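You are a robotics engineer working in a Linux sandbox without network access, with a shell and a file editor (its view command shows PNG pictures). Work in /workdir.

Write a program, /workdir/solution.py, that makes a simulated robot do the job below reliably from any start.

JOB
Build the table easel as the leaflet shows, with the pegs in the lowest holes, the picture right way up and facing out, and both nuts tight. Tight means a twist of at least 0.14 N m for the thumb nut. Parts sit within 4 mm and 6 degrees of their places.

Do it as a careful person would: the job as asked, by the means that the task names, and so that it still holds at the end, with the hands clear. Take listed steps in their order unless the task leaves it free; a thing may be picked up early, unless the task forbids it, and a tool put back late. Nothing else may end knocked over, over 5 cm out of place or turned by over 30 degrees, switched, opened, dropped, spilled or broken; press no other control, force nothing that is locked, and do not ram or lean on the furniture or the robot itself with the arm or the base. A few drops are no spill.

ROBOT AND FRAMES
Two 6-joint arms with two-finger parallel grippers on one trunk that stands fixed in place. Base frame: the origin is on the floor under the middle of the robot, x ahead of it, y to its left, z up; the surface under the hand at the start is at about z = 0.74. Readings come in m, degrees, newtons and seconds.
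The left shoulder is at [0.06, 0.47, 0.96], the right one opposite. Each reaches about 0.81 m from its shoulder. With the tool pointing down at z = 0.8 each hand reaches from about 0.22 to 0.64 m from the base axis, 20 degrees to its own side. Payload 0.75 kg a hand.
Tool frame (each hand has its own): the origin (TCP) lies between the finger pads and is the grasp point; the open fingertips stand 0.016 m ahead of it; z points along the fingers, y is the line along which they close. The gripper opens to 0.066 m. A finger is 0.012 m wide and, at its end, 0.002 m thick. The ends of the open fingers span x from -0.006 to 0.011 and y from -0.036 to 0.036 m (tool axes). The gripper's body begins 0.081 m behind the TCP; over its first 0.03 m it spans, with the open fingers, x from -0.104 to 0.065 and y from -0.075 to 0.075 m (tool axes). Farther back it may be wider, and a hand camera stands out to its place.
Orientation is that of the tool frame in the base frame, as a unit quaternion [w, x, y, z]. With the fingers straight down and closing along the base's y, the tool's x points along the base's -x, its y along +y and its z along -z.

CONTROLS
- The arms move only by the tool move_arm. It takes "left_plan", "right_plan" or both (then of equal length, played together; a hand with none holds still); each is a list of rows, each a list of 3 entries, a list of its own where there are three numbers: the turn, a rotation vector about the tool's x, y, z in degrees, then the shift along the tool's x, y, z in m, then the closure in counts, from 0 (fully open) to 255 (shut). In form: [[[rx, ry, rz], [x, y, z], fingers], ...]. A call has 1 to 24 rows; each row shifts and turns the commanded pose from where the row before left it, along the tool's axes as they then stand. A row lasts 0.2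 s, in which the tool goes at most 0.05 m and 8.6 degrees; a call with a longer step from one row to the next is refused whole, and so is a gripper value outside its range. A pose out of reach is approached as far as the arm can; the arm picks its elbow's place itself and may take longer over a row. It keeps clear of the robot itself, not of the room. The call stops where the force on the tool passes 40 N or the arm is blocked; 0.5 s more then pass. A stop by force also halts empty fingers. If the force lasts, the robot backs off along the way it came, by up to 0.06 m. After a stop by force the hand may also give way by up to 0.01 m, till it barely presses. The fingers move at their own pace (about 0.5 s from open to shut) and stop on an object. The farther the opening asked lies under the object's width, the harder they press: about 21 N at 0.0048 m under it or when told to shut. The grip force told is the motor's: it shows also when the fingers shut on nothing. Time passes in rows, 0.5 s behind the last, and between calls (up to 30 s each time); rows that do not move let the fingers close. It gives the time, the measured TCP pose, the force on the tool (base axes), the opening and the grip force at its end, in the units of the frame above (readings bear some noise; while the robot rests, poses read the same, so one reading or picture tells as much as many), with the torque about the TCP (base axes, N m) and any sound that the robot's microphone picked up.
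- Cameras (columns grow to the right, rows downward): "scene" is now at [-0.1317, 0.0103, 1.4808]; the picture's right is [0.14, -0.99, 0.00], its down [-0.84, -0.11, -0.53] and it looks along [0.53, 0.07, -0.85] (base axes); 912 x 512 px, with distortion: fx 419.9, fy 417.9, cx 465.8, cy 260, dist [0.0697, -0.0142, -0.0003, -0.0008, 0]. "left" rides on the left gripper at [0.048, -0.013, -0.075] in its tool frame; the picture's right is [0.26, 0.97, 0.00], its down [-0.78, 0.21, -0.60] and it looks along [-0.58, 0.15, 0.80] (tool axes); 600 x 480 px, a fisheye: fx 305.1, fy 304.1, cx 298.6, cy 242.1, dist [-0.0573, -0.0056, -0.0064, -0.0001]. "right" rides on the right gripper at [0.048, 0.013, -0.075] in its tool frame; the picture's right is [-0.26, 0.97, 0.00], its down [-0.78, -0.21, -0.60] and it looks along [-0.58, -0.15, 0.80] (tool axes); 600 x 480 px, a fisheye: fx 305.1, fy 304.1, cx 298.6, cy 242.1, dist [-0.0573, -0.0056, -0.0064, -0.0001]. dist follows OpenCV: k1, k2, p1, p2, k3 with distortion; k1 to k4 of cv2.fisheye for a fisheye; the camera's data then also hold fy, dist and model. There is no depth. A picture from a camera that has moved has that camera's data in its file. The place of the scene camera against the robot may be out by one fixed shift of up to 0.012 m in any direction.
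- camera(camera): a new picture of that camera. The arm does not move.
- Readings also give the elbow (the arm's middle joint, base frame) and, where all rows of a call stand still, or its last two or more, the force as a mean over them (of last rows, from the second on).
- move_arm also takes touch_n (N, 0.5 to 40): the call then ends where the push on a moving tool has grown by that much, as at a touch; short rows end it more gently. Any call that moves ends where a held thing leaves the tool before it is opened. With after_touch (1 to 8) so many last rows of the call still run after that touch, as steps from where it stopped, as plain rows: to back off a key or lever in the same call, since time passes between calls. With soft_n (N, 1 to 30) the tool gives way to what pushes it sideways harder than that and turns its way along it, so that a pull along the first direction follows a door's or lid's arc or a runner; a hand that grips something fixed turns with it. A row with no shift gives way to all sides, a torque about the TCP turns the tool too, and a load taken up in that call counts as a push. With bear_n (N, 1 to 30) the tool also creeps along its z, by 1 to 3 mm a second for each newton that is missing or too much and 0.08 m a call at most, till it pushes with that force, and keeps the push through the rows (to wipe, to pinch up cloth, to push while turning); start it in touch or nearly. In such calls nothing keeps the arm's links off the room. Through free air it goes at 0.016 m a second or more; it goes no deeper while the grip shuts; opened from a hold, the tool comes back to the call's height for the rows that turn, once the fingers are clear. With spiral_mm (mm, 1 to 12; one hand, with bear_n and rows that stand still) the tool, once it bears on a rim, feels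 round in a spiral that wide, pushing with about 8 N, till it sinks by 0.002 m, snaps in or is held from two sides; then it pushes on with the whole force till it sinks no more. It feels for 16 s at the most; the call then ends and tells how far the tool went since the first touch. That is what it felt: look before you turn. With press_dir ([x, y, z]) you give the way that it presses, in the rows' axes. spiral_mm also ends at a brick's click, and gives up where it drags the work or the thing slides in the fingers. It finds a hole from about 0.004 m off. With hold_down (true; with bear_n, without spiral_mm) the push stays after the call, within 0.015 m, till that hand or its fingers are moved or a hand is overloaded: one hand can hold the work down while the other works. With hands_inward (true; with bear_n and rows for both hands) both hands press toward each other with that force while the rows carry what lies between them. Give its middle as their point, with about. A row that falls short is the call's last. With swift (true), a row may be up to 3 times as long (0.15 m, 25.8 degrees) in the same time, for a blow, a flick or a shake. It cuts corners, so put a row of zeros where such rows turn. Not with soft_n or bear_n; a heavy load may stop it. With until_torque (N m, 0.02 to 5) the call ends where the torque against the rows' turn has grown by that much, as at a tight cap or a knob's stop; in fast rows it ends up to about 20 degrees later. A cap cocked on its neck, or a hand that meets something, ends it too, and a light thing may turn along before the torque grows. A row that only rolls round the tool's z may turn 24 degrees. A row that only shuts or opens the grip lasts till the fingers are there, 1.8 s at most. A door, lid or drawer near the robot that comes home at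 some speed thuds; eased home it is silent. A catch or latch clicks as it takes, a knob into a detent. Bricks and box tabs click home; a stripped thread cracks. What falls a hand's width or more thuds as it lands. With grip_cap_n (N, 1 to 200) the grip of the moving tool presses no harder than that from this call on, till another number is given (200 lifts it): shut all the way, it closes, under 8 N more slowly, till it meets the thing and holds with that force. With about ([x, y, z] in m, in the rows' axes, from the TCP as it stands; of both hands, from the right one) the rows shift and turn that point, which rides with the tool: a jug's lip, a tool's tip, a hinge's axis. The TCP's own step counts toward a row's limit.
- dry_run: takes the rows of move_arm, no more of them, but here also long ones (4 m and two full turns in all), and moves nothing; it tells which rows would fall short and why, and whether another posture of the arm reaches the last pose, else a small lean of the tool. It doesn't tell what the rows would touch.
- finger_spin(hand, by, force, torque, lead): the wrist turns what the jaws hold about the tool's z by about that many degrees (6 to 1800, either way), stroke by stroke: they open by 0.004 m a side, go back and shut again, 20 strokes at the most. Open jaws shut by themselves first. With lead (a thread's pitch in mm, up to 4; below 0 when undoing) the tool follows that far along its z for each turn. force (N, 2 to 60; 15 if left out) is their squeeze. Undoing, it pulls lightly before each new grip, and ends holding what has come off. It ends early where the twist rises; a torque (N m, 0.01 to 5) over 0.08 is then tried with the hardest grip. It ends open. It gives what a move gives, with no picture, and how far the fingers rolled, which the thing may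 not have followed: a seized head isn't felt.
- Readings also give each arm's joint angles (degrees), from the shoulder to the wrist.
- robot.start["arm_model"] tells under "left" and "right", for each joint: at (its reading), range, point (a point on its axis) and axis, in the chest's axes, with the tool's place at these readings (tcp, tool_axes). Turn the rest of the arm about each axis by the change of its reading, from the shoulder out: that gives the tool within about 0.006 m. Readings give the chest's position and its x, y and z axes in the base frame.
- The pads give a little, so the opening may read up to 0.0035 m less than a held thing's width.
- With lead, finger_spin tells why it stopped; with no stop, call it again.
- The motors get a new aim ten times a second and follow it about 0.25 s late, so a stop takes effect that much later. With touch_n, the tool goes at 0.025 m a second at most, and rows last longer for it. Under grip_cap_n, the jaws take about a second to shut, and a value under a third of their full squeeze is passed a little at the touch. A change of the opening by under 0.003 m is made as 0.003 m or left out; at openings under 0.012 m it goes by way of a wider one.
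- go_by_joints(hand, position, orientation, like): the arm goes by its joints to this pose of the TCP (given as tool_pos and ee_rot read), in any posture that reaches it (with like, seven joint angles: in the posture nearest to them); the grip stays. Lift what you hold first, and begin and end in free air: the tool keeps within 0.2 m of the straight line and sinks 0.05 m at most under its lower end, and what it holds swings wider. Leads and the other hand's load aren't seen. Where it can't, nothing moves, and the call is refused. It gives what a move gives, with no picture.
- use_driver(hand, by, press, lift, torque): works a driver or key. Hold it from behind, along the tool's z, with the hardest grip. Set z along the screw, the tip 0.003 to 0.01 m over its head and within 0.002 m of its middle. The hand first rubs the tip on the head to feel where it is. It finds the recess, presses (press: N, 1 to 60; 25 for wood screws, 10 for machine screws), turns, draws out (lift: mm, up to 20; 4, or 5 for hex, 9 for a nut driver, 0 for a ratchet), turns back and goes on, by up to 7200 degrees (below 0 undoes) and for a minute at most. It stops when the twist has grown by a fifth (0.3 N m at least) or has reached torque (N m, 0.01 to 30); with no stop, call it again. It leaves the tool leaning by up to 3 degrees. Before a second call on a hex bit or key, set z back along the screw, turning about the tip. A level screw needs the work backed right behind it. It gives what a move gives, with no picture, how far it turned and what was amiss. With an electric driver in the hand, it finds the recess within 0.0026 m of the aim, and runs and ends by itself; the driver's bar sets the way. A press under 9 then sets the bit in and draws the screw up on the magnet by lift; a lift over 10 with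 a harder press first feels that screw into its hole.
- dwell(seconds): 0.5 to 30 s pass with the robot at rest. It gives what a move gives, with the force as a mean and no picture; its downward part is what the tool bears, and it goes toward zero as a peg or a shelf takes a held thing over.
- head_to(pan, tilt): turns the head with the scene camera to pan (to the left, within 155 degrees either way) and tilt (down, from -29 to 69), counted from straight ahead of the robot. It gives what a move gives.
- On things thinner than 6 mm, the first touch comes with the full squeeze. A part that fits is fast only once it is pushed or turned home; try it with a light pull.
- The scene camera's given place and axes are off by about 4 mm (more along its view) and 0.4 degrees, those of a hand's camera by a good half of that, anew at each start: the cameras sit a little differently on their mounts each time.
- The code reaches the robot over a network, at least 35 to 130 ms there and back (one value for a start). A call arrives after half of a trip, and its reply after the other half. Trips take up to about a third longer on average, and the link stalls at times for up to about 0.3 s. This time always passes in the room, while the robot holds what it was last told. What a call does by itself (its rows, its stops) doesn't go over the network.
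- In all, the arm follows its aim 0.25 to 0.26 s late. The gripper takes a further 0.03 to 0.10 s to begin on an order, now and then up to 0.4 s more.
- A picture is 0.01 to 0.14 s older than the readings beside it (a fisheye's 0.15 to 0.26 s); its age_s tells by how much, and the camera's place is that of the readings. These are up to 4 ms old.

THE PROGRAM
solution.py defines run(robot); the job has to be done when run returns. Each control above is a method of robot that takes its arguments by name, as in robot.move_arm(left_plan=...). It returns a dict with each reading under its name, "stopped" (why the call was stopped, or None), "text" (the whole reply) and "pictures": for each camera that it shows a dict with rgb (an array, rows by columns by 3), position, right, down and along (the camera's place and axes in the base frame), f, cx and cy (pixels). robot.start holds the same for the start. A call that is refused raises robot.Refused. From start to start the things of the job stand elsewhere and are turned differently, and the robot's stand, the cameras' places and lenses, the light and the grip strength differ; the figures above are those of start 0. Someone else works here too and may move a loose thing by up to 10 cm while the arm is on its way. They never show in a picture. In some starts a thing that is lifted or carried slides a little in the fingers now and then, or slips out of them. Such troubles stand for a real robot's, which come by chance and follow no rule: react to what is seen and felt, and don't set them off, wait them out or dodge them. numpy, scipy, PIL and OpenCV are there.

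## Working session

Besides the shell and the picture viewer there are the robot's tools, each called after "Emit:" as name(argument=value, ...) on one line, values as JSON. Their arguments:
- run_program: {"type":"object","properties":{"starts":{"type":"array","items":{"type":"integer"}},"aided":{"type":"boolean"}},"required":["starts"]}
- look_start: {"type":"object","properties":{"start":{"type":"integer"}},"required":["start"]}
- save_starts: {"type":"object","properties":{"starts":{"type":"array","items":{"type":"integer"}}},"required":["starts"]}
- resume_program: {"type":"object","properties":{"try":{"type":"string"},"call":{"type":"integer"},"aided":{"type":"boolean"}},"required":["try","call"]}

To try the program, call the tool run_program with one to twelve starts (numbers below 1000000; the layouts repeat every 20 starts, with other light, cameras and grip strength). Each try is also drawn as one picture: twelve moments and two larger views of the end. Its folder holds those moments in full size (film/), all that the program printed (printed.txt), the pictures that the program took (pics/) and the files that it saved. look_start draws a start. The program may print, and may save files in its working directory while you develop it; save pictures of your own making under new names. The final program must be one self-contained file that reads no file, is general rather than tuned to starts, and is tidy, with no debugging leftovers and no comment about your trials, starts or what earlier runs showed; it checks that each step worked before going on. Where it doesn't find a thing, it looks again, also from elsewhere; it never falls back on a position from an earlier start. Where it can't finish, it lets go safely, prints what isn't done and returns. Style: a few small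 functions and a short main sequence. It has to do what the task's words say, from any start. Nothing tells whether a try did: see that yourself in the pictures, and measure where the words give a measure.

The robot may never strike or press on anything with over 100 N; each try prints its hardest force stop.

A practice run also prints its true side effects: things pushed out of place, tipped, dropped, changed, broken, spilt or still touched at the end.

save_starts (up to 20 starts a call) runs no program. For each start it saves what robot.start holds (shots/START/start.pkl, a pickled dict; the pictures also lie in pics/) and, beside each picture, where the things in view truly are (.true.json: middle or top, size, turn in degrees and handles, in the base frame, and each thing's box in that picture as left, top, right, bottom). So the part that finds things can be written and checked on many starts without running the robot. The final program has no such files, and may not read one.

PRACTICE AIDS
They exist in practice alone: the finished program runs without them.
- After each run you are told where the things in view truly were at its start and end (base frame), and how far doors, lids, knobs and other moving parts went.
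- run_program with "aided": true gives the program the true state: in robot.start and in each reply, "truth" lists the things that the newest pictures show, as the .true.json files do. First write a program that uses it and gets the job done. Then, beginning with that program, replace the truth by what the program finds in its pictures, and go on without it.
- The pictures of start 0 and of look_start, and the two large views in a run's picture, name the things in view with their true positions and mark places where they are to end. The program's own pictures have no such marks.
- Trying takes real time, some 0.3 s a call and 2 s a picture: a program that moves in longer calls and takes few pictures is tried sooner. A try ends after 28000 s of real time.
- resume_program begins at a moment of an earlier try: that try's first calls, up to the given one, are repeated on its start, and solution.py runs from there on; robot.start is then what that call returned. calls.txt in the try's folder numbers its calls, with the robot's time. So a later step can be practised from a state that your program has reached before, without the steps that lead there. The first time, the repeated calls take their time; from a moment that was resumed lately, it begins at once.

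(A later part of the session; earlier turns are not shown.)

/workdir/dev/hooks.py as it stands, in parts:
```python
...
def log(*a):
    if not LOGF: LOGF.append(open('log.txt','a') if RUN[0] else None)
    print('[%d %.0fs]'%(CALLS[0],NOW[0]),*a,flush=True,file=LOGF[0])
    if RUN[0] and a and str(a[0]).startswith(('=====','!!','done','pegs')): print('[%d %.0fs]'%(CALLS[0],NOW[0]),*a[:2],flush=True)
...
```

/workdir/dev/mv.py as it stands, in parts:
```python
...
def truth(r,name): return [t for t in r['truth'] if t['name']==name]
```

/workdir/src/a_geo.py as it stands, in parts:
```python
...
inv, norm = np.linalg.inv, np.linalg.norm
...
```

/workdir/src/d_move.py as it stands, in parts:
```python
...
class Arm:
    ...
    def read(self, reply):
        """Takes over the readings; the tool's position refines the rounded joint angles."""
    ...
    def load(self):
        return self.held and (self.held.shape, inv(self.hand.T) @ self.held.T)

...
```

Emit:
run_program(starts=[0,1,2,3,5,7,13,14,15,17], aided=true)

```text
start 0: the program ran to its end; ended at 2755 s after 1605 calls; force stops 0; side effects: none; picture: runs/026_start0/film.png
truly, at the start (base frame, m): easel upright middle [0.328, 0.215, 0.769], turned -90.0 degrees; ledge peg middle [0.378, 0.393, 0.777], turned -90.0 degrees; easel upright middle [0.328, 0.265, 0.769], turned -90.0 degrees; ledge peg middle [0.378, 0.337, 0.777], turned -90.0 degrees; canvas ledge middle [0.243, -0.215, 0.761], turned -90.0 degrees; flower canvas middle [0.464, -0.215, 0.812], turned -90.0 degrees; canvas clamp bar middle [0.327, -0.215, 0.762], turned -90.0 degrees; easel head rail middle [0.369, -0.235, 0.76], turned 92.0 degrees; blue dipper pot middle [0.445, 0.326, 0.772], turned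 108.0 degrees; thumb nut middle [0.315, 0.319, 0.756], turned 177.0 degrees; thumb nut middle [0.325, 0.414, 0.756], turned 87.0 degrees; easel base middle [0.369, 0.05, 0.776], turned -90.0 degrees; easel work board middle [0.339, 0.05, 0.764], turned -90.0 degrees; easel leaflet middle [0.629, 0.321, 0.873], turned -95.0 degrees; blue tray middle [0.599, -0.135, 0.752], turned -90.0 degrees
truly, at the end (base frame, m): easel upright middle [0.426, 0.026, 0.897], turned 101.0 degrees; ledge peg middle [0.387, 0.14, 0.83], turned -54.0 degrees; easel upright middle [0.403, 0.143, 0.897], turned 101.0 degrees; ledge peg middle [0.396, 0.02, 0.83], turned -76.0 degrees; canvas ledge middle [0.397, 0.081, 0.849], turned -79.0 degrees; flower canvas middle [0.402, 0.082, 0.916], turned -79.0 degrees; canvas clamp bar middle [0.419, 0.086, 0.982], turned -79.0 degrees; easel head rail middle [0.433, 0.089, 1.016], turned -79.0 degrees; blue dipper pot middle [0.306, 0.063, 0.779], turned 74.0 degrees; thumb nut middle [0.423, 0.147, 1.029], turned -42.0 degrees; thumb nut middle [0.446, 0.03, 1.029], turned -6.0 degrees; easel work board middle [0.339, 0.05, 0.764], turned -90.0 degrees; easel base middle [0.383, 0.079, 0.776], turned -79.0 degrees; easel leaflet middle [0.629, 0.321, 0.873], turned -95.0 degrees; blue tray middle [0.599, -0.135, 0.752], turned -90.0 degrees
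[82 216s] ===== pot
[130 278s] ===== up0
[187 357s] ===== up1
[248 456s] ===== peg0
[315 552s] ===== peg1
[378 648s] ===== ledge
[486 837s] ===== canvas
[551 934s] ===== clamp
[611 1028s] ===== rail
[698 1179s] ===== nut0
[1048 1782s] ===== nut1
[1418 2414s] !! stopped in row 2 (left hand): the held thing left the tool; the commanded pose is now the measured one
Trouble with a thumb nut: the left arm was stopped: stopped in row 2 (left hand): the held thing left the tool; the commanded pose is now the measured one.
[1500 2553s] !! stopped in row 1 (left hand): the held thing left the tool; the commanded pose is now the measured one
Trouble with a thumb nut: the left arm was stopped: stopped in row 1 (left hand): the held thing left the tool; the commanded pose is now the measured one.
[1589 2714s] pegs 1.8 -5.0 canvas
Traceback (most recent call last):
  File "solution.py", line 1557, in run
    try: steps(c)
         ~~~~~^^^
  File "solution.py", line 1578, in steps
    true_up(c); log(*offs(c))
    ~~~~~~~^^^
  File "solution.py", line 1334, in true_up
    shove(cell, peg, np.array([-4.5, 0, 18]), -Z)
    ~~~~~^^^^^^^^^^^^^^^^^^^^^^^^^^^^^^^^^^^^^^^^
  File "solution.py", line 1319, in shove
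    stir(cell, cell.arms, part, 0.3 + 1.5 * np.r_[abs(way), FLAT])
    ~~~~^^^^^^^^^^^^^^^^^^^^^^^^^^^^^^^^^^^^^^^^^^^^^^^^^^^^^^^^^^
  File "solution.py", line 1128, in stir
    if sight(cell, arms, part, sigma, *groups, *posts)[0] < 0.45:
       ~~~~~^^^^^^^^^^^^^^^^^^^^^^^^^^^^^^^^^^^^^^^^^^
  File "solution.py", line 981, in sight
    raise Trouble("it is not where it was")
<run_path>.Trouble: it is not where it was

start 1: the program ran to its end; ended at 2691 s after 1694 calls; force stops 0; side effects: easel peg1 is still touched; picture: runs/026_start1/film.png
truly, at the start (base frame, m): easel upright middle [0.378, 0.115, 0.769], turned -90.0 degrees; ledge peg middle [0.428, 0.293, 0.777], turned -90.0 degrees; easel upright middle [0.378, 0.165, 0.769], turned -90.0 degrees; ledge peg middle [0.428, 0.237, 0.777], turned -90.0 degrees; canvas ledge middle [0.293, -0.315, 0.761], turned -90.0 degrees; flower canvas middle [0.514, -0.315, 0.812], turned -90.0 degrees; canvas clamp bar middle [0.377, -0.315, 0.762], turned -90.0 degrees; easel head rail middle [0.449, -0.315, 0.764], turned -90.0 degrees; blue dipper pot middle [0.494, 0.347, 0.772], turned -179.0 degrees; thumb nut middle [0.269, 0.249, 0.756], turned 131.0 degrees; thumb nut middle [0.345, 0.314, 0.756], turned -112.0 degrees; easel base middle [0.419, -0.05, 0.776], turned -90.0 degrees; easel work board middle [0.389, -0.05, 0.764], turned -90.0 degrees; blue tray middle [0.649, -0.235, 0.752], turned -90.0 degrees; easel leaflet middle [0.682, 0.245, 0.873], turned -95.0 degrees
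truly, at the end (base frame, m): easel upright middle [0.51, -0.1, 0.897], turned -90.0 degrees; ledge peg middle [0.494, 0.02, 0.83], turned -80.0 degrees; easel upright middle [0.51, 0.02, 0.897], turned 90.0 degrees; ledge peg middle [0.492, -0.1, 0.83], turned -77.0 degrees; canvas ledge middle [0.493, -0.04, 0.851], turned -90.0 degrees; flower canvas middle [0.497, -0.038, 0.918], turned 90.0 degrees; canvas clamp bar middle [0.515, -0.04, 0.983], turned -90.0 degrees; easel head rail middle [0.53, -0.041, 1.016], turned -90.0 degrees; blue dipper pot middle [0.399, -0.041, 0.779], turned 164.0 degrees; thumb nut middle [0.531, 0.02, 1.029], turned 118.0 degrees; thumb nut middle [0.53, -0.1, 1.029], turned -42.0 degrees; easel base middle [0.479, -0.04, 0.776], turned -90.0 degrees; easel work board middle [0.389, -0.05, 0.764], turned -90.0 degrees; blue tray middle [0.649, -0.235, 0.752], turned -90.0 degrees; easel leaflet middle [0.695, 0.248, 0.873], turned -92.0 degrees
[73 171s] ===== pot
[121 239s] ===== up0
[210 361s] ===== up1
[282 457s] ===== peg0
[369 567s] ===== peg1
[430 655s] ===== ledge
[537 830s] ===== canvas
Trouble with the canvas: it is not where it was.
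[720 1161s] ===== clamp
[789 1257s] ===== rail
[845 1349s] ===== nut0
[1241 1979s] ===== nut1
[1660 2640s] pegs 0.2 2.8 canvas
Traceback (most recent call last):
  File "solution.py", line 1557, in run
    try: steps(c)
         ~~~~~^^^
  File "solution.py", line 1578, in steps
    true_up(c); log(*offs(c))
    ~~~~~~~^^^
  File "solution.py", line 1334, in true_up
    shove(cell, peg, np.array([-4.5, 0, 18]), -Z)
    ~~~~~^^^^^^^^^^^^^^^^^^^^^^^^^^^^^^^^^^^^^^^^
  File "solution.py", line 1319, in shove
    stir(cell, cell.arms, part, 0.3 + 1.5 * np.r_[abs(way), FLAT])
    ~~~~^^^^^^^^^^^^^^^^^^^^^^^^^^^^^^^^^^^^^^^^^^^^^^^^^^^^^^^^^^
  File "solution.py", line 1128, in stir
    if sight(cell, arms, part, sigma, *groups, *posts)[0] < 0.45:
       ~~~~~^^^^^^^^^^^^^^^^^^^^^^^^^^^^^^^^^^^^^^^^^^
  File "solution.py", line 981, in sight
    raise Trouble("it is not where it was")
<run_path>.Trouble: it is not where it was

start 2: the program ran to its end; ended at 2612 s after 1590 calls; force stops 0; side effects: none; picture: runs/026_start2/film.png
truly, at the start (base frame, m): easel upright middle [0.328, 0.115, 0.769], turned -90.0 degrees; ledge peg middle [0.378, 0.293, 0.777], turned -90.0 degrees; easel upright middle [0.328, 0.165, 0.769], turned -90.0 degrees; ledge peg middle [0.378, 0.237, 0.777], turned -90.0 degrees; canvas ledge middle [0.243, -0.315, 0.761], turned -90.0 degrees; flower canvas middle [0.464, -0.315, 0.812], turned -90.0 degrees; canvas clamp bar middle [0.327, -0.315, 0.762], turned -90.0 degrees; easel head rail middle [0.399, -0.315, 0.764], turned -90.0 degrees; blue dipper pot middle [0.467, 0.301, 0.772], turned 24.0 degrees; thumb nut middle [0.311, 0.225, 0.756], turned 127.0 degrees; thumb nut middle [0.326, 0.302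, 0.756], turned 162.0 degrees; easel base middle [0.369, -0.05, 0.776], turned -90.0 degrees; easel work board middle [0.339, -0.05, 0.764], turned -90.0 degrees; blue tray middle [0.599, -0.235, 0.752], turned -90.0 degrees
truly, at the end (base frame, m): easel upright middle [0.411, -0.114, 0.897], turned -89.0 degrees; ledge peg middle [0.394, 0.006, 0.83], turned -60.0 degrees; easel upright middle [0.41, 0.006, 0.897], turned 91.0 degrees; ledge peg middle [0.395, -0.114, 0.83], turned -85.0 degrees; canvas ledge middle [0.393, -0.054, 0.85], turned -89.0 degrees; flower canvas middle [0.397, -0.054, 0.917], turned -90.0 degrees; canvas clamp bar middle [0.416, -0.054, 0.983], turned -90.0 degrees; easel head rail middle [0.43, -0.055, 1.016], turned -89.0 degrees; blue dipper pot middle [0.299, -0.056, 0.779], turned -96.0 degrees; thumb nut middle [0.431, 0.006, 1.029], turned -134.0 degrees; thumb nut middle [0.432, -0.113, 1.029], turned 67.0 degrees; painted red t-shirt middle [0.327, -0.666, 0.772], its own corners (two of the hem, then the upper outer ends) [[0.248, -0.67, 0.741], [0.32, -0.662, 0.741], [0.376, -0.764, 0.741], [0.272, -0.589, 0.741]], the middle of its top edge [0.411, -0.688, 0.745], 21% lying open
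[72 185s] ===== pot
[124 250s] ===== up0
[218 382s] ===== up1
[278 476s] ===== peg0
[385 604s] ===== peg1
[446 690s] ===== ledge
[545 843s] ===== canvas
[601 935s] ===== clamp
[664 1030s] ===== rail
[721 1116s] ===== nut0
[740 1159s] !! stopped in row 6 (left hand): the held thing left the tool; the commanded pose is now the measured one
Trouble with a thumb nut: the left arm was stopped: stopped in row 6 (left hand): the held thing left the tool; the commanded pose is now the measured one.
[1117 1805s] ===== nut1
[1458 2389s] pegs 1.4 -4.3 canvas
[1510 2480s] !! None
[1583 2589s] pegs 1.8 1.6 canvas
[1590 2612s] done Mon Dec 28 09:57:43 2026

start 3: the program ran to its end; ended at 1333 s after 748 calls; force stops 0; side effects: none; picture: runs/026_start3/film.png
truly, at the start (base frame, m): easel upright middle [0.428, 0.115, 0.769], turned -90.0 degrees; ledge peg middle [0.478, 0.293, 0.777], turned -90.0 degrees; easel upright middle [0.428, 0.165, 0.769], turned -90.0 degrees; ledge peg middle [0.478, 0.237, 0.777], turned -90.0 degrees; canvas ledge middle [0.312, -0.313, 0.761], turned 93.0 degrees; flower canvas middle [0.564, -0.315, 0.812], turned -90.0 degrees; canvas clamp bar middle [0.427, -0.315, 0.762], turned -90.0 degrees; easel head rail middle [0.499, -0.315, 0.764], turned -90.0 degrees; blue dipper pot middle [0.435, 0.367, 0.768], turned -60.0 degrees; thumb nut middle [0.311, 0.259, 0.756], turned 78.0 degrees; thumb nut middle [0.358, 0.36, 0.751], turned 43.0 degrees; easel base middle [0.469, -0.05, 0.776], turned -90.0 degrees; easel work board middle [0.439, -0.05, 0.764], turned -90.0 degrees
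truly, at the end (base frame, m): easel upright middle [0.505, -0.111, 0.897], turned -89.0 degrees; ledge peg middle [0.463, 0.279, 0.77], turned -62.0 degrees; easel upright middle [0.503, 0.009, 0.897], turned 91.0 degrees; ledge peg middle [0.489, -0.112, 0.83], turned -86.0 degrees; canvas ledge middle [0.312, -0.313, 0.761], turned 93.0 degrees; flower canvas middle [0.564, -0.315, 0.812], turned -90.0 degrees; canvas clamp bar middle [0.427, -0.315, 0.762], turned -90.0 degrees; easel head rail middle [0.499, -0.315, 0.764], turned -90.0 degrees; blue dipper pot middle [0.393, -0.054, 0.779], turned -152.0 degrees; thumb nut middle [0.311, 0.259, 0.756], turned 78.0 degrees; thumb nut middle [0.358, 0.36, 0.751], turned 43.0 degrees; easel work board middle [0.439, -0.05, 0.764], turned -90.0 degrees; painted red t-shirt middle [0.427, -0.666, 0.772], its own corners (two of the hem, then the upper outer ends) [[0.348, -0.67, 0.741], [0.42, -0.662, 0.741], [0.476, -0.764, 0.741], [0.372, -0.589, 0.741]], the middle of its top edge [0.511, -0.688, 0.745], 21% lying open; easel base middle [0.473, -0.052, 0.776], turned -89.0 degrees
[96 213s] ===== pot
[144 279s] ===== up0
[232 404s] ===== up1
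[293 493s] ===== peg0
[395 626s] ===== peg1
Trouble with a peg: it is not where it was.
Trouble with a peg: it is not where it was.
Trouble with a peg: it is not to be found.
Trouble with a peg: it is not to be found.
Trouble with a peg: it is not to be found.
Trouble with a peg: it is not to be found.
Trouble with a peg: it is not to be found.
Traceback (most recent call last):
  File "solution.py", line 1557, in run
    try: steps(c)
         ~~~~~^^^
  File "solution.py", line 1573, in steps
    if not (STATE and part.shape is not NUT and seated(c,part)): install(c,part)
                                                                 ~~~~~~~^^^^^^^^
  File "solution.py", line 1474, in install
    raise Trouble(f"{NAMES[part.shape]} and what follows it")
<run_path>.Trouble: a peg and what follows it

start 5: the program ran to its end; ended at 3009 s after 1998 calls; force stops 0; side effects: none; picture: runs/026_start5/film.png
truly, at the start (base frame, m): easel upright middle [0.478, 0.115, 0.769], turned -90.0 degrees; ledge peg middle [0.528, 0.293, 0.777], turned -90.0 degrees; easel upright middle [0.478, 0.165, 0.769], turned -90.0 degrees; ledge peg middle [0.528, 0.237, 0.777], turned -90.0 degrees; canvas ledge middle [0.393, -0.315, 0.761], turned -90.0 degrees; flower canvas middle [0.614, -0.315, 0.812], turned -90.0 degrees; canvas clamp bar middle [0.477, -0.315, 0.762], turned -90.0 degrees; easel head rail middle [0.549, -0.315, 0.764], turned -90.0 degrees; blue dipper pot middle [0.563, 0.367, 0.768], turned 116.0 degrees; thumb nut middle [0.361, 0.212, 0.756], turned 100.0 degrees; thumb nut middle [0.472, 0.294, 0.756], turned -156.0 degrees; easel base middle [0.519, -0.05, 0.776], turned -90.0 degrees; easel work board middle [0.489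, -0.05, 0.764], turned -90.0 degrees
truly, at the end (base frame, m): easel upright middle [0.592, -0.119, 0.897], turned -82.0 degrees; ledge peg middle [0.56, -0.002, 0.83], turned -80.0 degrees; easel upright middle [0.576, 0.0, 0.897], turned 98.0 degrees; ledge peg middle [0.556, -0.123, 0.826], turned -97.0 degrees; canvas ledge middle [0.566, -0.062, 0.848], turned -83.0 degrees; flower canvas middle [0.571, -0.063, 0.915], turned -83.0 degrees; canvas clamp bar middle [0.589, -0.059, 0.981], turned -83.0 degrees; easel head rail middle [0.603, -0.057, 1.016], turned -82.0 degrees; blue dipper pot middle [0.473, -0.074, 0.779], turned 121.0 degrees; thumb nut middle [0.597, 0.003, 1.029], turned -78.0 degrees; thumb nut middle [0.612, -0.116, 1.029], turned 109.0 degrees; easel work board middle [0.489, -0.05, 0.764], turned -90.0 degrees; easel base middle [0.553, -0.064, 0.776], turned -82.0 degrees; blue tray middle [0.749, -0.235, 0.752], turned -90.0 degrees; easel leaflet middle [0.827, 0.133, 0.873], turned -102.0 degrees
[78 196s] ===== pot
[131 267s] ===== up0
[216 401s] ===== up1
[276 485s] ===== peg0
[349 585s] ===== peg1
[430 694s] ===== ledge
Trouble with the ledge: the base is not where it was.
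[589 933s] ===== canvas
[676 1080s] ===== clamp
[760 1233s] ===== rail
[843 1381s] ===== nut0
[1250 2044s] ===== nut1
[1998 3008s] pegs 1.2 2.7 canvas
Traceback (most recent call last):
  File "solution.py", line 1557, in run
    try: steps(c)
         ~~~~~^^^
  File "solution.py", line 1578, in steps
    true_up(c); log(*offs(c))
    ~~~~~~~^^^
  File "solution.py", line 1334, in true_up
    shove(cell, peg, np.array([-4.5, 0, 18]), -Z)
    ~~~~~^^^^^^^^^^^^^^^^^^^^^^^^^^^^^^^^^^^^^^^^
  File "solution.py", line 1309, in shove
    seat, (arm, T) = seats(cell)[part], pusher(cell, part, spot, way)
                                        ~~~~~~^^^^^^^^^^^^^^^^^^^^^^^
  File "solution.py", line 1303, in pusher
    raise Trouble("it cannot be pushed to its place")
<run_path>.Trouble: it cannot be pushed to its place

start 7: the program ran to its end; ended at 2563 s after 1705 calls; force stops 0; side effects: none; picture: runs/026_start7/film.png
truly, at the start (base frame, m): easel upright middle [0.478, 0.115, 0.769], turned -90.0 degrees; ledge peg middle [0.528, 0.293, 0.777], turned -90.0 degrees; easel upright middle [0.478, 0.165, 0.769], turned -90.0 degrees; ledge peg middle [0.528, 0.237, 0.777], turned -90.0 degrees; canvas ledge middle [0.393, -0.315, 0.761], turned -90.0 degrees; flower canvas middle [0.614, -0.315, 0.812], turned -90.0 degrees; canvas clamp bar middle [0.477, -0.315, 0.762], turned -90.0 degrees; easel head rail middle [0.557, -0.256, 0.762], turned 76.0 degrees; blue dipper pot middle [0.595, 0.224, 0.772], turned 82.0 degrees; thumb nut middle [0.359, 0.269, 0.756], turned -147.0 degrees; thumb nut middle [0.395, 0.32, 0.756], turned 148.0 degrees; easel base middle [0.519, -0.05, 0.776], turned -90.0 degrees; easel work board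 middle [0.489, -0.05, 0.764], turned -90.0 degrees
truly, at the end (base frame, m): easel upright middle [0.559, -0.111, 0.897], turned -89.0 degrees; ledge peg middle [0.542, 0.008, 0.83], turned -66.0 degrees; easel upright middle [0.558, 0.008, 0.897], turned 90.0 degrees; ledge peg middle [0.528, -0.111, 0.83], turned -92.0 degrees; canvas ledge middle [0.541, -0.052, 0.849], turned -90.0 degrees; flower canvas middle [0.546, -0.052, 0.916], turned -90.0 degrees; canvas clamp bar middle [0.564, -0.052, 0.982], turned -90.0 degrees; easel head rail middle [0.577, -0.052, 1.016], turned 91.0 degrees; blue dipper pot middle [0.447, -0.053, 0.779], turned 56.0 degrees; thumb nut middle [0.58, -0.111, 1.029], turned -84.0 degrees; thumb nut middle [0.579, 0.008, 1.029], turned -51.0 degrees; easel base middle [0.527, -0.052, 0.776], turned -90.0 degrees; easel work board middle [0.489, -0.05, 0.764], turned -90.0 degrees; blue tray middle [0.749, -0.235, 0.752], turned -90.0 degrees; easel leaflet middle [0.798, 0.185, 0.873], turned -97.0 degrees
[69 176s] ===== pot
[122 240s] ===== up0
[226 373s] ===== up1
[287 454s] ===== peg0
[348 543s] ===== peg1
[426 643s] ===== ledge
[444 685s] !! stopped in row 6 (right hand): the held thing left the tool; the commanded pose is now the measured one
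Trouble with the ledge: the right arm was stopped: stopped in row 6 (right hand): the held thing left the tool; the commanded pose is now the measured one.
[559 868s] ===== canvas
[615 949s] ===== clamp
[685 1036s] ===== rail
[762 1130s] ===== nut0
[1162 1753s] ===== nut1
[1691 2530s] pegs 3.7 1.1 canvas
Traceback (most recent call last):
  File "solution.py", line 1557, in run
    try: steps(c)
         ~~~~~^^^
  File "solution.py", line 1578, in steps
    true_up(c); log(*offs(c))
    ~~~~~~~^^^
  File "solution.py", line 1334, in true_up
    shove(cell, peg, np.array([-4.5, 0, 18]), -Z)
    ~~~~~^^^^^^^^^^^^^^^^^^^^^^^^^^^^^^^^^^^^^^^^
  File "solution.py", line 1319, in shove
    stir(cell, cell.arms, part, 0.3 + 1.5 * np.r_[abs(way), FLAT])
    ~~~~^^^^^^^^^^^^^^^^^^^^^^^^^^^^^^^^^^^^^^^^^^^^^^^^^^^^^^^^^^
  File "solution.py", line 1128, in stir
    if sight(cell, arms, part, sigma, *groups, *posts)[0] < 0.45:
       ~~~~~^^^^^^^^^^^^^^^^^^^^^^^^^^^^^^^^^^^^^^^^^^
  File "solution.py", line 981, in sight
    raise Trouble("it is not where it was")
<run_path>.Trouble: it is not where it was

start 13: the program ran to its end; ended at 2898 s after 1839 calls; force stops 0; side effects: none; picture: runs/026_start13/film.png
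truly, at the start (base frame, m): easel upright middle [0.478, 0.115, 0.769], turned -90.0 degrees; ledge peg middle [0.528, 0.293, 0.777], turned -90.0 degrees; easel upright middle [0.478, 0.165, 0.769], turned -90.0 degrees; ledge peg middle [0.528, 0.237, 0.777], turned -90.0 degrees; canvas ledge middle [0.393, -0.315, 0.761], turned -90.0 degrees; flower canvas middle [0.614, -0.315, 0.812], turned -90.0 degrees; canvas clamp bar middle [0.477, -0.315, 0.762], turned -90.0 degrees; easel head rail middle [0.539, -0.293, 0.764], turned -88.0 degrees; blue dipper pot middle [0.603, 0.327, 0.772], turned -50.0 degrees; thumb nut middle [0.42, 0.218, 0.756], turned 83.0 degrees; thumb nut middle [0.385, 0.362, 0.749], turned 35.0 degrees; easel base middle [0.519, -0.05, 0.776], turned -90.0 degrees; easel work board middle [0.489, -0.05, 0.764], turned -90.0 degrees
truly, at the end (base frame, m): easel upright middle [0.566, -0.112, 0.897], turned -88.0 degrees; ledge peg middle [0.545, 0.006, 0.83], turned -86.0 degrees; easel upright middle [0.562, 0.007, 0.897], turned 92.0 degrees; ledge peg middle [0.55, -0.112, 0.83], turned -82.0 degrees; canvas ledge middle [0.546, -0.053, 0.85], turned -88.0 degrees; flower canvas middle [0.55, -0.053, 0.918], turned -87.0 degrees; canvas clamp bar middle [0.569, -0.052, 0.983], turned -88.0 degrees; easel head rail middle [0.583, -0.052, 1.016], turned -88.0 degrees; blue dipper pot middle [0.453, -0.058, 0.779], turned -17.0 degrees; thumb nut middle [0.587, -0.111, 1.029], turned -118.0 degrees; thumb nut middle [0.582, 0.008, 1.029], turned 134.0 degrees; painted red t-shirt middle [0.477, -0.666, 0.772], its own corners (two of the hem, then the upper outer ends) [[0.398, -0.67, 0.741], [0.47, -0.662, 0.741], [0.526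, -0.764, 0.741], [0.422, -0.589, 0.741]], the middle of its top edge [0.561, -0.688, 0.745], 21% lying open
[89 222s] ===== pot
[146 305s] ===== up0
[234 447s] ===== up1
[301 536s] ===== peg0
[368 627s] ===== peg1
[429 719s] ===== ledge
[548 884s] ===== canvas
[607 973s] ===== clamp
[693 1111s] ===== rail
[771 1252s] ===== nut0
Trouble with a thumb nut: the right arm does not reach.
[1174 1930s] ===== nut1
[1740 2737s] pegs -6.1 0.6 canvas
[1833 2878s] pegs 0.7 -0.1 canvas
[1839 2898s] done Mon Dec 28 10:05:38 2026

start 14: the program ran to its end; ended at 2664 s after 1644 calls; force stops 0; side effects: none; picture: runs/026_start14/film.png
truly, at the start (base frame, m): easel upright middle [0.378, 0.215, 0.769], turned -90.0 degrees; ledge peg middle [0.428, 0.393, 0.777], turned -90.0 degrees; easel upright middle [0.378, 0.265, 0.769], turned -90.0 degrees; ledge peg middle [0.428, 0.337, 0.777], turned -90.0 degrees; canvas ledge middle [0.281, -0.247, 0.761], turned 94.0 degrees; flower canvas middle [0.514, -0.215, 0.812], turned -90.0 degrees; canvas clamp bar middle [0.377, -0.215, 0.762], turned -90.0 degrees; easel head rail middle [0.449, -0.215, 0.764], turned -90.0 degrees; blue dipper pot middle [0.304, 0.432, 0.772], turned -80.0 degrees; thumb nut middle [0.295, 0.337, 0.756], turned -81.0 degrees; thumb nut middle [0.244, 0.411, 0.756], turned 117.0 degrees; easel base middle [0.419, 0.05, 0.776], turned -90.0 degrees; easel work board middle [0.389, 0.05, 0.764], turned -90.0 degrees; blue tray middle [0.649, -0.135, 0.752], turned -90.0 degrees
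truly, at the end (base frame, m): easel upright middle [0.47, -0.007, 0.897], turned 94.0 degrees; ledge peg middle [0.447, 0.111, 0.83], turned 67.0 degrees; easel upright middle [0.463, 0.112, 0.897], turned 94.0 degrees; ledge peg middle [0.444, -0.008, 0.83], turned -74.0 degrees; canvas ledge middle [0.449, 0.051, 0.85], turned -87.0 degrees; flower canvas middle [0.454, 0.052, 0.917], turned -87.0 degrees; canvas clamp bar middle [0.472, 0.052, 0.982], turned -87.0 degrees; easel head rail middle [0.486, 0.054, 1.016], turned -86.0 degrees; blue dipper pot middle [0.355, 0.045, 0.779], turned -36.0 degrees; thumb nut middle [0.491, -0.006, 1.029], turned -114.0 degrees; thumb nut middle [0.484, 0.113, 1.029], turned 103.0 degrees; easel base middle [0.435, 0.05, 0.776], turned -86.0 degrees; easel work board middle [0.389, 0.05, 0.764], turned -90.0 degrees; easel leaflet middle [0.717, 0.256, 0.873], turned -104.0 degrees; blue tray middle [0.649, -0.135, 0.752], turned -90.0 degrees
[67 177s] ===== pot
[117 238s] ===== up0
[179 323s] ===== up1
[242 419s] ===== peg0
Trouble with a peg: a part binds.
Trouble with a peg: it is not where it was.
Trouble with a peg: it cannot be put down.
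[480 725s] ===== peg1
[539 816s] ===== ledge
[647 996s] ===== canvas
[703 1080s] ===== clamp
[794 1244s] ===== rail
[876 1378s] ===== nut0
[1249 1991s] ===== nut1
[1611 2599s] pegs 1.3 1.6 canvas
[1628 2646s] !! None
[1629 2647s] !! None
[1632 2650s] !! None
[1633 2651s] !! None
[1636 2654s] !! None
[1637 2656s] !! None
[1640 2662s] !! None
[1641 2662s] !! None
Traceback (most recent call last):
  File "solution.py", line 1557, in run
    try: steps(c)
         ~~~~~^^^
  File "solution.py", line 1578, in steps
    true_up(c); log(*offs(c))
    ~~~~~~~^^^
  File "solution.py", line 1334, in true_up
    shove(cell, peg, np.array([-4.5, 0, 18]), -Z)
    ~~~~~^^^^^^^^^^^^^^^^^^^^^^^^^^^^^^^^^^^^^^^^
  File "solution.py", line 1324, in shove
    arm.nudge(tool(distance), PAD)
    ~~~~~~~~~^^^^^^^^^^^^^^^^^^^^^
  File "solution.py", line 596, in nudge
    return self.slide(T, learn=learn)
           ~~~~~~~~~~^^^^^^^^^^^^^^^^
  File "solution.py", line 590, in slide
    self.follow(line(self.hand.T, T, pace), learn)
    ~~~~~~~~~~~^^^^^^^^^^^^^^^^^^^^^^^^^^^^^^^^^^^
  File "solution.py", line 586, in follow
    raise Trouble(f"the {self.name} arm does not reach")
<run_path>.Trouble: the right arm does not reach

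start 15: the program ran to its end; ended at 1189 s after 627 calls; force stops 0; side effects: easel board is still touched; picture: runs/026_start15/film.png
truly, at the start (base frame, m): easel upright middle [0.428, 0.115, 0.769], turned -90.0 degrees; ledge peg middle [0.478, 0.293, 0.777], turned -90.0 degrees; easel upright middle [0.428, 0.165, 0.769], turned -90.0 degrees; ledge peg middle [0.478, 0.237, 0.777], turned -90.0 degrees; canvas ledge middle [0.323, -0.368, 0.761], turned 84.0 degrees; flower canvas middle [0.564, -0.315, 0.812], turned -90.0 degrees; canvas clamp bar middle [0.427, -0.315, 0.762], turned -90.0 degrees; easel head rail middle [0.499, -0.315, 0.764], turned -90.0 degrees; blue dipper pot middle [0.503, 0.364, 0.769], turned -30.0 degrees; thumb nut middle [0.436, 0.232, 0.756], turned 89.0 degrees; thumb nut middle [0.373, 0.364, 0.753], turned 175.0 degrees; easel base middle [0.469, -0.05, 0.776], turned -90.0 degrees; easel work board middle [0.439, -0.05, 0.764], turned -90.0 degrees
truly, at the end (base frame, m): easel upright middle [0.499, -0.089, 0.897], turned -90.0 degrees; ledge peg middle [0.477, 0.315, 0.776], turned -87.0 degrees; easel upright middle [0.499, 0.031, 0.897], turned 90.0 degrees; ledge peg middle [0.461, 0.262, 0.77], turned -66.0 degrees; canvas ledge middle [0.32, -0.347, 0.761], turned 84.0 degrees; flower canvas middle [0.56, -0.294, 0.812], turned -90.0 degrees; canvas clamp bar middle [0.424, -0.294, 0.762], turned -90.0 degrees; easel head rail middle [0.495, -0.294, 0.764], turned -90.0 degrees; blue dipper pot middle [0.388, -0.03, 0.779], turned -75.0 degrees; thumb nut middle [0.435, 0.254, 0.756], turned 89.0 degrees; thumb nut middle [0.373, 0.38, 0.753], turned 180.0 degrees; easel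 work board middle [0.436, -0.028, 0.764], turned -90.0 degrees; easel base middle [0.467, -0.029, 0.776], turned -90.0 degrees; painted red t-shirt middle [0.427, -0.666, 0.772], its own corners (two of the hem, then the upper outer ends) [[0.348, -0.67, 0.741], [0.42, -0.662, 0.741], [0.476, -0.764, 0.741], [0.372, -0.589, 0.741]], the middle of its top edge [0.511, -0.688, 0.745], 21% lying open; easel leaflet middle [0.777, 0.202, 0.873], turned -99.0 degrees
[93 224s] ===== pot
[156 299s] ===== up0
[255 446s] ===== up1
[314 530s] ===== peg0
Trouble with a peg: it is not where it was.
Trouble with a peg: it is not where it was.
Trouble with a peg: it is not to be found.
Trouble with a peg: it is not to be found.
Trouble with a peg: it is not to be found.
Trouble with a peg: no grasp serves.
Trouble with a peg: it is not where it was.
Traceback (most recent call last):
  File "solution.py", line 1557, in run
    try: steps(c)
         ~~~~~^^^
  File "solution.py", line 1573, in steps
    if not (STATE and part.shape is not NUT and seated(c,part)): install(c,part)
                                                                 ~~~~~~~^^^^^^^^
  File "solution.py", line 1474, in install
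    raise Trouble(f"{NAMES[part.shape]} and what follows it")
<run_path>.Trouble: a peg and what follows it

start 17: the program ran to its end; ended at 2653 s after 1568 calls; force stops 1, the hardest at 46 N; side effects: none; picture: runs/026_start17/film.png
truly, at the start (base frame, m): easel upright middle [0.378, 0.115, 0.769], turned -90.0 degrees; ledge peg middle [0.428, 0.293, 0.777], turned -90.0 degrees; easel upright middle [0.378, 0.165, 0.769], turned -90.0 degrees; ledge peg middle [0.428, 0.237, 0.777], turned -90.0 degrees; canvas ledge middle [0.293, -0.315, 0.761], turned -90.0 degrees; flower canvas middle [0.514, -0.315, 0.812], turned -90.0 degrees; canvas clamp bar middle [0.377, -0.315, 0.762], turned -90.0 degrees; easel head rail middle [0.449, -0.315, 0.764], turned -90.0 degrees; blue dipper pot middle [0.473, 0.362, 0.769], turned 143.0 degrees; thumb nut middle [0.246, 0.254, 0.756], turned -114.0 degrees; thumb nut middle [0.327, 0.359, 0.749], turned -73.0 degrees; easel base middle [0.419, -0.05, 0.776], turned -90.0 degrees; easel work board middle [0.389, -0.05, 0.764], turned -90.0 degrees; blue tray middle [0.649, -0.235, 0.752], turned -90.0 degrees
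truly, at the end (base frame, m): easel upright middle [0.489, -0.105, 0.897], turned -81.0 degrees; ledge peg middle [0.454, 0.011, 0.83], turned -55.0 degrees; easel upright middle [0.471, 0.013, 0.897], turned 99.0 degrees; ledge peg middle [0.472, -0.107, 0.83], turned -77.0 degrees; canvas ledge middle [0.462, -0.048, 0.85], turned -81.0 degrees; flower canvas middle [0.467, -0.049, 0.917], turned -82.0 degrees; canvas clamp bar middle [0.485, -0.045, 0.983], turned -81.0 degrees; easel head rail middle [0.498, -0.042, 1.016], turned -81.0 degrees; blue dipper pot middle [0.37, -0.063, 0.779], turned 103.0 degrees; thumb nut middle [0.509, -0.102, 1.029], turned 125.0 degrees; thumb nut middle [0.491, 0.016, 1.029], turned 31.0 degrees; easel base middle [0.448, -0.051, 0.776], turned -81.0 degrees; easel work board middle [0.389, -0.05, 0.764], turned -90.0 degrees; blue tray middle [0.649, -0.235, 0.752], turned -90.0 degrees; easel leaflet middle [0.74, 0.114, 0.873], turned -91.0 degrees
[66 164s] ===== pot
[117 231s] ===== up0
[200 346s] ===== up1
[256 435s] ===== peg0
[328 534s] ===== peg1
[419 657s] ===== ledge
[519 839s] ===== canvas
[565 916s] ===== clamp
Trouble with the clamp bar: it is not where it was.
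[686 1158s] ===== rail
[740 1247s] ===== nut0
[1118 1893s] ===== nut1
[1127 1914s] !! stopped in row 8 (left hand): the force on the tool passed its limit at 46 N (the readings are from after the stop); the commanded pose is now the measured one
Trouble with a thumb nut: the left arm was stopped: stopped in row 8 (left hand): the force on the tool passed its limit at 46 N (the readings are from after the stop); the commanded pose is now the measured one.
[1524 2591s] pegs 0.8 1.4 canvas
Traceback (most recent call last):
  File "solution.py", line 1557, in run
    try: steps(c)
         ~~~~~^^^
  File "solution.py", line 1578, in steps
    true_up(c); log(*offs(c))
    ~~~~~~~^^^
  File "solution.py", line 1334, in true_up
    shove(cell, peg, np.array([-4.5, 0, 18]), -Z)
    ~~~~~^^^^^^^^^^^^^^^^^^^^^^^^^^^^^^^^^^^^^^^^
  File "solution.py", line 1328, in shove
    raise Trouble("it does not go home")
<run_path>.Trouble: it does not go home
```

```bash
cd /workdir/dev; pkill -f "sleep 45"; grep Mem /tmp/top.log | awk '{print $3}' | sort -n | tail -1; sed -n 400,412p /tmp/top.log | cut -c1-100; head -1 ../runs/026_start0/log.txt; grep "=====" ../runs/026_start0/log.txt | tail -1; cat > z2.py <<'EOF'
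import pickle,sys,numpy as np,re
def creep(run):
    T=pickle.load(open('/workdir/runs/%s/truth.pkl'%run,'rb')); marks=[(int(m[1]),m[2]) for m in re.finditer(r'\[(\d+) \d+s\] (?:===== )(\w+)',open('/workdir/runs/%s/log.txt'%run).read())]
    known={}; out={0:[],1:[]}
    for call,t,cam,tr in T:
        th=tr['things'] if isinstance(tr,dict) else tr
        ups=sorted([x for x in th if x['name']=='easel upright' and x['centre'][2]>0.88],key=lambda x:x['centre'][1])
        if len(ups)<2: continue
        a,b=(np.array(u['centre'][:2]) for u in ups); y=(b-a)/np.linalg.norm(b-a); x=np.array([y[1],-y[0]])
        for p in th:
            if p['name']=='ledge peg' and p['centre'][2]>0.81:
                c=np.array(p['centre'][:2]); k=int(np.linalg.norm(c-b)<np.linalg.norm(c-a))
                d=c-(a,b)[k]
                if abs(d@y)<0.006: out[k].append((call,t,-(d@x)*1000-15))
    print(run)
    for k in (0,1):
        o=np.array(out[k]); s=''
        if not len(o): continue
        for (c0,n),(c1,_) in zip(marks,marks[1:]+[(99999,'')]):
            m=o[(o[:,0]>=c0)&(o[:,0]<c1)]
            if len(m) and n not in('pot','up0','up1','peg0'):
                s+=' %s:'%n+','.join('%.0f'%np.median(x[:,2]) for x in np.array_split(m,min(len(m),6 if 'nut' in n else 2)))
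        print('  ',k,s)
for s in (0,1,2,5,7,13,14,17): creep('026_start%d'%s)
EOF
python z2.py
```

```text
2490
21577 agent     20   0  643728 267304  54780 R  66.0   6.6   4:18.76 python3.13
21542 agent     20   0  659112 283244  54900 R  47.2   6.9   4:45.14 python3.13
 4962 root      20   0       0      0      0 I   4.7   0.0   0:15.20 kdamond.0
    1 root      10 -10   76400  21724  10036 S   0.0   0.5   1:32.62 process_a+
    2 root      20   0       0      0      0 S   0.0   0.0   0:00.00 kthreadd
    3 root      20   0       0      0      0 S   0.0   0.0   0:00.00 pool_work+
09:26:52
Mem:            3984        2151        1361          13         710        1833
    1 root      10 -10   76212  21544  10036 S   0.0   0.5   1:32.98 process_a+
    2 root      20   0       0      0      0 S   0.0   0.0   0:00.00 kthreadd
    3 root      20   0       0      0      0 S   0.0   0.0   0:00.00 pool_work+
    4 root       0 -20       0      0      0 I   0.0   0.0   0:00.00 kworker/R+
    5 root       0 -20       0      0      0 I   0.0   0.0   0:00.00 kworker/R+
[0 0s] begin {'OPENBLAS_NUM_THREADS': '1', 'OMP_NUM_THREADS': '1'} 2
[1048 1782s] ===== nut1 Mon Dec 28 09:39:22 2026 cpu 296 rss 296
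026_start0
   0  peg1:1,2 ledge:2,2 canvas:1,1 clamp:1,1 rail:1,1 nut0:1,1,4,4,5,6 nut1:6,7,9,11,12,14
   1  peg1:29,4 ledge:1,1 canvas:-0,0 clamp:0,0 rail:0,0 nut0:0,0,1,1,1,1 nut1:1,1,2,2,1,1
026_start1
   0  peg1:1,1 ledge:1,1 canvas:1,1 clamp:2,2 rail:1,1 nut0:1,1,1,1,1,1 nut1:8,9,10,10,10,9
   1  peg1:30,2 ledge:1,1 canvas:1,1 clamp:1,1 rail:1,0 nut0:0,1,1,1,1,1 nut1:1,1,1,1,1,1
026_start2
   0  peg1:1,1 ledge:1,1 canvas:1,1 clamp:1,1 rail:-0,-0 nut0:0,0,0,0,0,0 nut1:2,2,1,1,1,1
   1  peg1:31,3 ledge:1,1 canvas:1,1 clamp:1,1 rail:1,1 nut0:1,1,1,1,1,1 nut1:1,2,2,1,1,1
026_start5
   0  peg1:0,1 ledge:1,1 canvas:1,1 clamp:1,1 rail:1,1 nut0:1,1,2,3,4,5 nut1:6,6,8,10,15,20
   1  peg1:25,9 ledge:1,1 canvas:1,1 clamp:0,0 rail:0,1 nut0:1,1,1,1,1,1 nut1:1,1,1,1,1,1
026_start7
   0  peg1:1,1 ledge:1,1 canvas:0,1 clamp:1,1 rail:1,2 nut0:2,2,2,3,4,6 nut1:6,7,8,10,12,15
   1  peg1:25,3 ledge:1,1 canvas:0,2 clamp:2,1 rail:-0,1 nut0:1,1,1,2,2,2 nut1:2,2,2,2,2,1
026_start13
   0  peg1:2,2 ledge:1,1 canvas:1,1 clamp:1,1 rail:1,1 nut0:1,1,1,1,1,1 nut1:2,2,2,2,2,1
   1  peg1:29,4 ledge:2,1 canvas:1,1 clamp:1,1 rail:1,1 nut0:1,1,1,1,1,1 nut1:2,2,2,2,2,1
026_start14
   0  peg1:1,1 ledge:1,1 canvas:1,1 clamp:1,1 rail:1,1 nut0:2,2,2,3,4,5 nut1:6,6,7,9,11,11
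   1  peg1:30,1 ledge:1,1 canvas:1,1 clamp:1,1 rail:1,1 nut0:1,1,2,2,2,2 nut1:1,1,1,1,1,1
026_start17
   0  peg1:2,1 ledge:2,2 canvas:1,1 clamp:1,0 rail:1,1 nut1:2,3,5,7,8,7
   1  peg1:25,2 ledge:1,1 canvas:1,1 clamp:1,1 rail:1 nut0:1,1,1,1,2,1 nut1:2,2,1,2,1,1
```

```bash
cd /workdir/runs; for s in 0 2 5 13; do echo "== $s"; grep -E "swing|stroke" 026_start$s/log.txt | awk '/swing/{n=0} {n++} n==1||n%5==2' | cut -c1-170; done; for s in 0 1 2 5 7 13 14 17; do echo -n "$s: "; grep -E "swing|stroke" 026_start$s/log.txt | awk '/swing/{printf " | %s %s ",$4,$5} /stroke 8/{printf "."} /stroke 200/{printf "H"}'; echo; done
```

```text
== 0
[756 1289s] swing right 25 [np.float64(0.15309882110825435)]
[765 1308s] stroke 8 w 27.5 err [ 0.41 -0.51  0.86] [ 0.37  0.13 -0.27] twist 0.17 7.5 h 6.44 base [30.15 -0.32  0.09]
[832 1423s] stroke 8 w 27.3 err [-0.34 -0.23 -0.26] [-0.61 -0.39 -2.08] twist 0.17 7.9 h 5.04 base [30.05 -0.43  0.04]
[899 1537s] stroke 8 w 27.3 err [-0.52 -0.81 -0.32] [-0.41  1.28 -0.92] twist 0.16 7.7 h 3.39 base [29.82 -0.08 -0.12]
[964 1648s] stroke 8 w 27.3 err [ 0.69 -0.27 -0.41] [-0.03  0.66 -3.67] twist 0.23 7.6 h 1.66 base [29.94  0.1  -0.08]
[1030 1761s] stroke 8 w 26.1 err [-0.21 -0.27 -1.02] [ 0.62 -0.39 -4.31] twist 0.27 7.7 h 0.25 base [29.82 -0.1  -0.22]
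[1110 1891s] swing left 25 [np.float64(0.08068883589060735)]
[1120 1911s] stroke 8 w 27.5 err [-0.69 -0.08 -0.19] [ 1.02  0.11 -3.19] twist 0.12 7.3 h 6.68 base [30.03 -1.66  0.02]
[1185 2023s] stroke 8 w 27.5 err [-0.37  0.39  0.52] [ 0.86 -0.05 -2.83] twist 0.10 8.2 h 5.28 base [28.92 -1.94 -0.38]
[1254 2138s] stroke 8 w 27.3 err [-0.63 -0.51 -0.13] [ 1.41  0.06 -1.31] twist 0.10 7.9 h 3.76 base [29.03 -2.04 -0.34]
[1322 2253s] stroke 8 w 27.3 err [-0.06 -0.42  0.25] [ 0.78 -0.14 -1.08] twist 0.11 7.5 h 2.31 base [28.93 -1.79 -0.12]
[1387 2369s] stroke 8 w 25.2 err [-0.1   0.25 -0.14] [-3.13 -6.07 -4.65] twist 0.17 7.8 h 0.99 base [28.73 -1.58  0.1 ]
[1450 2480s] swing left 25 [np.float64(0.07026200295354486)]
[1463 2503s] stroke 8 w 25.5 err [ 0.14  0.83 -0.67] [-2.26 -4.48 -1.89] twist 0.14 7.9 h 0.56 base [35.58  9.09  4.14]
[1533 2621s] swing left 25 [np.float64(0.08847693961072031)]
[1542 2640s] stroke 8 w 26.1 err [0.24 0.54 0.68] [-1.9  -3.81 -3.05] twist 0.13 5.6 h 0.32 base [41.01 19.94  8.66]
== 2
[814 1295s] swing right 25 [np.float64(0.08093241606314346)]
[823 1313s] stroke 8 w 25.8 err [-0.2   0.1  -1.11] [-0.6   0.02 -2.13] twist 0.12 6.3 h 6.39 base [33.1  -2.31  0.54]
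[888 1422s] stroke 8 w 27.4 err [-0.18 -0.46  0.6 ] [ 0.52 -0.2  -1.66] twist 0.14 8.6 h 5.16 base [33.02 -2.26  0.5 ]
[945 1525s] stroke 8 w 27.4 err [-0.14 -0.19  0.03] [ 0.93  0.19 -1.07] twist 0.13 9.0 h 3.68 base [32.85 -2.35  0.53]
[1012 1636s] stroke 8 w 25.6 err [ 0.69 -0.4   0.07] [-0.1  -0.59 -2.76] twist 0.09 5.9 h 1.98 base [32.77 -2.54  0.51]
[1076 1745s] stroke 8 w 26.8 err [ 0.07 -1.02 -0.16] [ 3.08 -0.59 -4.54] twist 0.14 6.0 h 0.54 base [32.75 -2.3   0.44]
[1183 1911s] swing left 25 [np.float64(0.12209854386406631)]
[1193 1931s] stroke 8 w 25.5 err [-0.39  0.3   0.88] [ 0.05 -0.35  0.37] twist 0.15 9.8 h 6.40 base [31.8  -3.6  -0.61]
[1254 2038s] stroke 8 w 25.6 err [-0.27  0.33  0.96] [ 0.13 -0.82 -2.28] twist 0.16 8.8 h 4.72 base [31.82 -4.21 -0.53]
[1316 2144s] stroke 8 w 25.6 err [0.71 0.22 0.81] [ 0.13 -0.86 -1.87] twist 0.18 8.5 h 3.01 base [32.46 -4.28 -0.68]
[1377 2251s] stroke 8 w 27.2 err [-0.46 -0.25  0.32] [ 0.14 -0.37 -1.68] twist 0.17 8.3 h 1.45 base [32.41 -4.15 -0.75]
[1439 2350s] stroke 200 w 25.3 err [ 0.83  0.38 -0.65] [ 1.69 -0.34 -1.22] twist 0.76 33.4 h -0.13 base [31.67 -3.08 -0.38]
== 5
[933 1537s] swing right 19 [np.float64(0.2213621469807885)]
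[942 1553s] stroke 8 w 26.2 err [-0.51  0.01  0.28] [-0.14  0.39 -1.98] twist 0.21 7.4 h 6.05 base [ 61.55 -15.48   9.74]
[1003 1646s] stroke 8 w 25.8 err [-0.42 -0.59  0.99] [ 0.47  1.47 -0.36] twist 0.19 7.7 h 4.99 base [ 61.8  -14.85   9.06]
[1052 1729s] stroke 8 w 25.8 err [-0.29  0.44  0.22] [ 1.02  1.64 -3.81] twist 0.27 8.5 h 3.60 base [ 61.36 -15.02   8.57]
[1101 1813s] stroke 8 w 25.8 err [-0.64 -0.38 -0.83] [ 0.62  2.04 -3.42] twist 0.16 9.0 h 2.60 base [ 62.08 -14.42   8.61]
[1154 1900s] stroke 8 w 25.8 err [ 0.37  0.02 -0.19] [ 0.63  0.87 -0.63] twist 0.24 8.0 h 1.30 base [ 62.23 -14.27   8.45]
[1213 1992s] stroke 8 w 24.3 err [ 0.14 -0.7   0.45] [ 3.32 -4.14 -4.9 ] twist 0.26 7.7 h 0.16 base [ 61.67 -15.44   8.34]
[1360 2190s] swing left 11 [np.float64(0.17120603140224408)]
[1371 2204s] stroke 8 w 27.4 err [0.37 0.27 0.67] [ 0.82  0.69 -0.55] twist 0.22 8.2 h 6.46 base [ 61.83 -14.79   8.37]
[1432 2282s] stroke 8 w 25.5 err [-0.42  0.34  1.26] [ 0.46 -0.33  3.11] twist 0.19 8.6 h 5.79 base [ 61.59 -14.85   7.99]
[1490 2356s] stroke 8 w 25.8 err [ 0.07 -0.15 -0.22] [ 1.01 -0.91  0.06] twist 0.18 6.4 h 5.39 base [ 61.94 -14.46   7.89]
[1548 2430s] stroke 8 w 25.8 err [-0.43  0.15  0.32] [ 0.59 -0.77  0.18] twist 0.17 7.1 h 4.62 base [ 62.69 -15.34   7.92]
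[1612 2510s] stroke 8 w 25.8 err [-0.23  0.49 -0.63] [ 1.01 -0.09 -1.52] twist 0.23 6.6 h 3.76 base [ 61.92 -14.78   7.89]
[1658 2574s] stroke 8 w 25.8 err [-0.6   0.58  0.5 ] [ 1.02 -0.72 -0.83] twist 0.18 6.3 h 3.22 base [ 62.51 -14.99   7.87]
[1723 2654s] stroke 8 w 25.8 err [ 0.08  0.04 -1.11] [ 0.18  0.15 -2.51] twist 0.21 6.1 h 2.48 base [ 62.09 -14.78   7.77]
[1788 2735s] stroke 8 w 25.8 err [-0.11  0.06  1.06] [1.54 0.24 0.55] twist 0.25 6.4 h 1.85 base [ 62.97 -13.92   7.01]
[1849 2812s] stroke 8 w 25.5 err [ 0.34 -0.46 -5.17] [ 0.08 -0.58 -5.9 ] twist 0.15 6.7 h 1.41 base [ 62.75 -13.35   6.18]
[1906 2885s] stroke 8 w 25.5 err [ 0.74  0.19 -0.43] [ 0.17 -0.89 -0.75] twist 0.19 7.9 h 0.86 base [ 63.15 -12.42   6.75]
[1971 2965s] stroke 8 w 27.4 err [-0.33 -0.09  1.4 ] [ 0.13 -0.46 -2.52] twist 0.28 7.9 h 0.47 base [ 63.45 -12.46   6.75]
== 13
[866 1402s] swing right 23 [np.float64(0.1604833235955309)]
[876 1421s] stroke 8 w 25.7 err [ 0.91 -0.74  0.27] [-1.67  2.07 -0.23] twist 0.22 7.2 h 6.07 base [31.57 -1.01  0.14]
[932 1520s] stroke 8 w 26.5 err [ 0.05  0.08 -0.24] [ 0.56  0.37 -2.47] twist 0.26 7.0 h 4.90 base [33.01 -1.36 -0.06]
[988 1618s] stroke 8 w 26.5 err [ 0.42 -0.28 -0.33] [ 0.83  1.06 -1.09] twist 0.22 7.3 h 3.57 base [32.74 -0.82  0.11]
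[1052 1723s] stroke 8 w 26.2 err [-0.15 -0.17 -0.81] [ 1.    1.5  -3.15] twist 0.20 6.0 h 1.86 base [32.13 -1.47  0.6 ]
[1112 1824s] stroke 8 w 27.5 err [ 0.4  -0.09 -0.17] [  1.98  -0.13 -14.63] twist 0.25 8.2 h 0.30 base [32.99 -1.36  0.25]
[1147 1893s] swing right 23 [np.float64(0.13359470029614712)]
[1160 1914s] stroke 8 w 26.2 err [-0.48 -0.18 -0.93] [ 1.52 -2.32 -2.14] twist 0.21 6.1 h 0.04 base [31.82 -1.37  0.02]
[1273 2062s] swing left 15 [np.float64(0.14292340195337921)]
[1285 2079s] stroke 8 w 27.0 err [0.58 1.39 0.03] [ 1.98 -0.19 -4.82] twist 0.13 7.0 h 6.00 base [33.68 -0.63 -0.05]
[1346 2167s] stroke 8 w 25.7 err [0.15 0.2  0.11] [ 1.06  0.26 -2.26] twist 0.17 6.2 h 5.06 base [33.72 -1.02 -0.33]
[1401 2250s] stroke 8 w 27.5 err [-0.79 -0.19  0.03] [ 0.24  0.33 -0.87] twist 0.16 8.0 h 4.00 base [34.15 -1.06 -0.39]
[1462 2339s] stroke 8 w 25.7 err [0.14 0.38 1.06] [ 1.2  -0.64 -0.21] twist 0.17 5.7 h 3.27 base [34.62 -1.96 -0.58]
[1518 2423s] stroke 8 w 27.5 err [0.3  0.62 0.02] [ 0.72 -0.08 -1.63] twist 0.18 7.7 h 2.35 base [34.7  -1.81 -0.45]
[1583 2513s] stroke 8 w 25.7 err [-0.76 -0.29 -0.88] [ 0.93 -0.1  -1.32] twist 0.12 6.0 h 1.36 base [33.78 -1.47 -0.47]
[1640 2597s] stroke 8 w 27.5 err [0.24 0.33 0.82] [ 1.5  -0.31 -1.86] twist 0.16 7.6 h 0.29 base [33.84 -2.24 -0.5 ]
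[1693 2669s] stroke 8 w 25.1 err [-0.61 -0.11 -0.48] [-2.58 -5.34 -1.68] twist 0.19 6.0 h -0.10 base [33.75 -1.11 -0.31]
0:  | right 25 .....................H | left 25 .....................HH | left 25 .HH. | left 25 ..H
1:  | right 25 ................HH...H | left 20 ........................HH.H
2:  | right 25 .......................H | left 25 ....................H
5:  | right 19 ............................H | left 11 ...................................................H
7:  | right 23 ......................H | left 16 .............................HH......H
13:  | right 23 ..................... | right 23 .H | left 15 .................................HH..H
14:  | right 23 .......................H | left 25 ....................H
17:  | right 25 ....................H | left 22 .........................H
```

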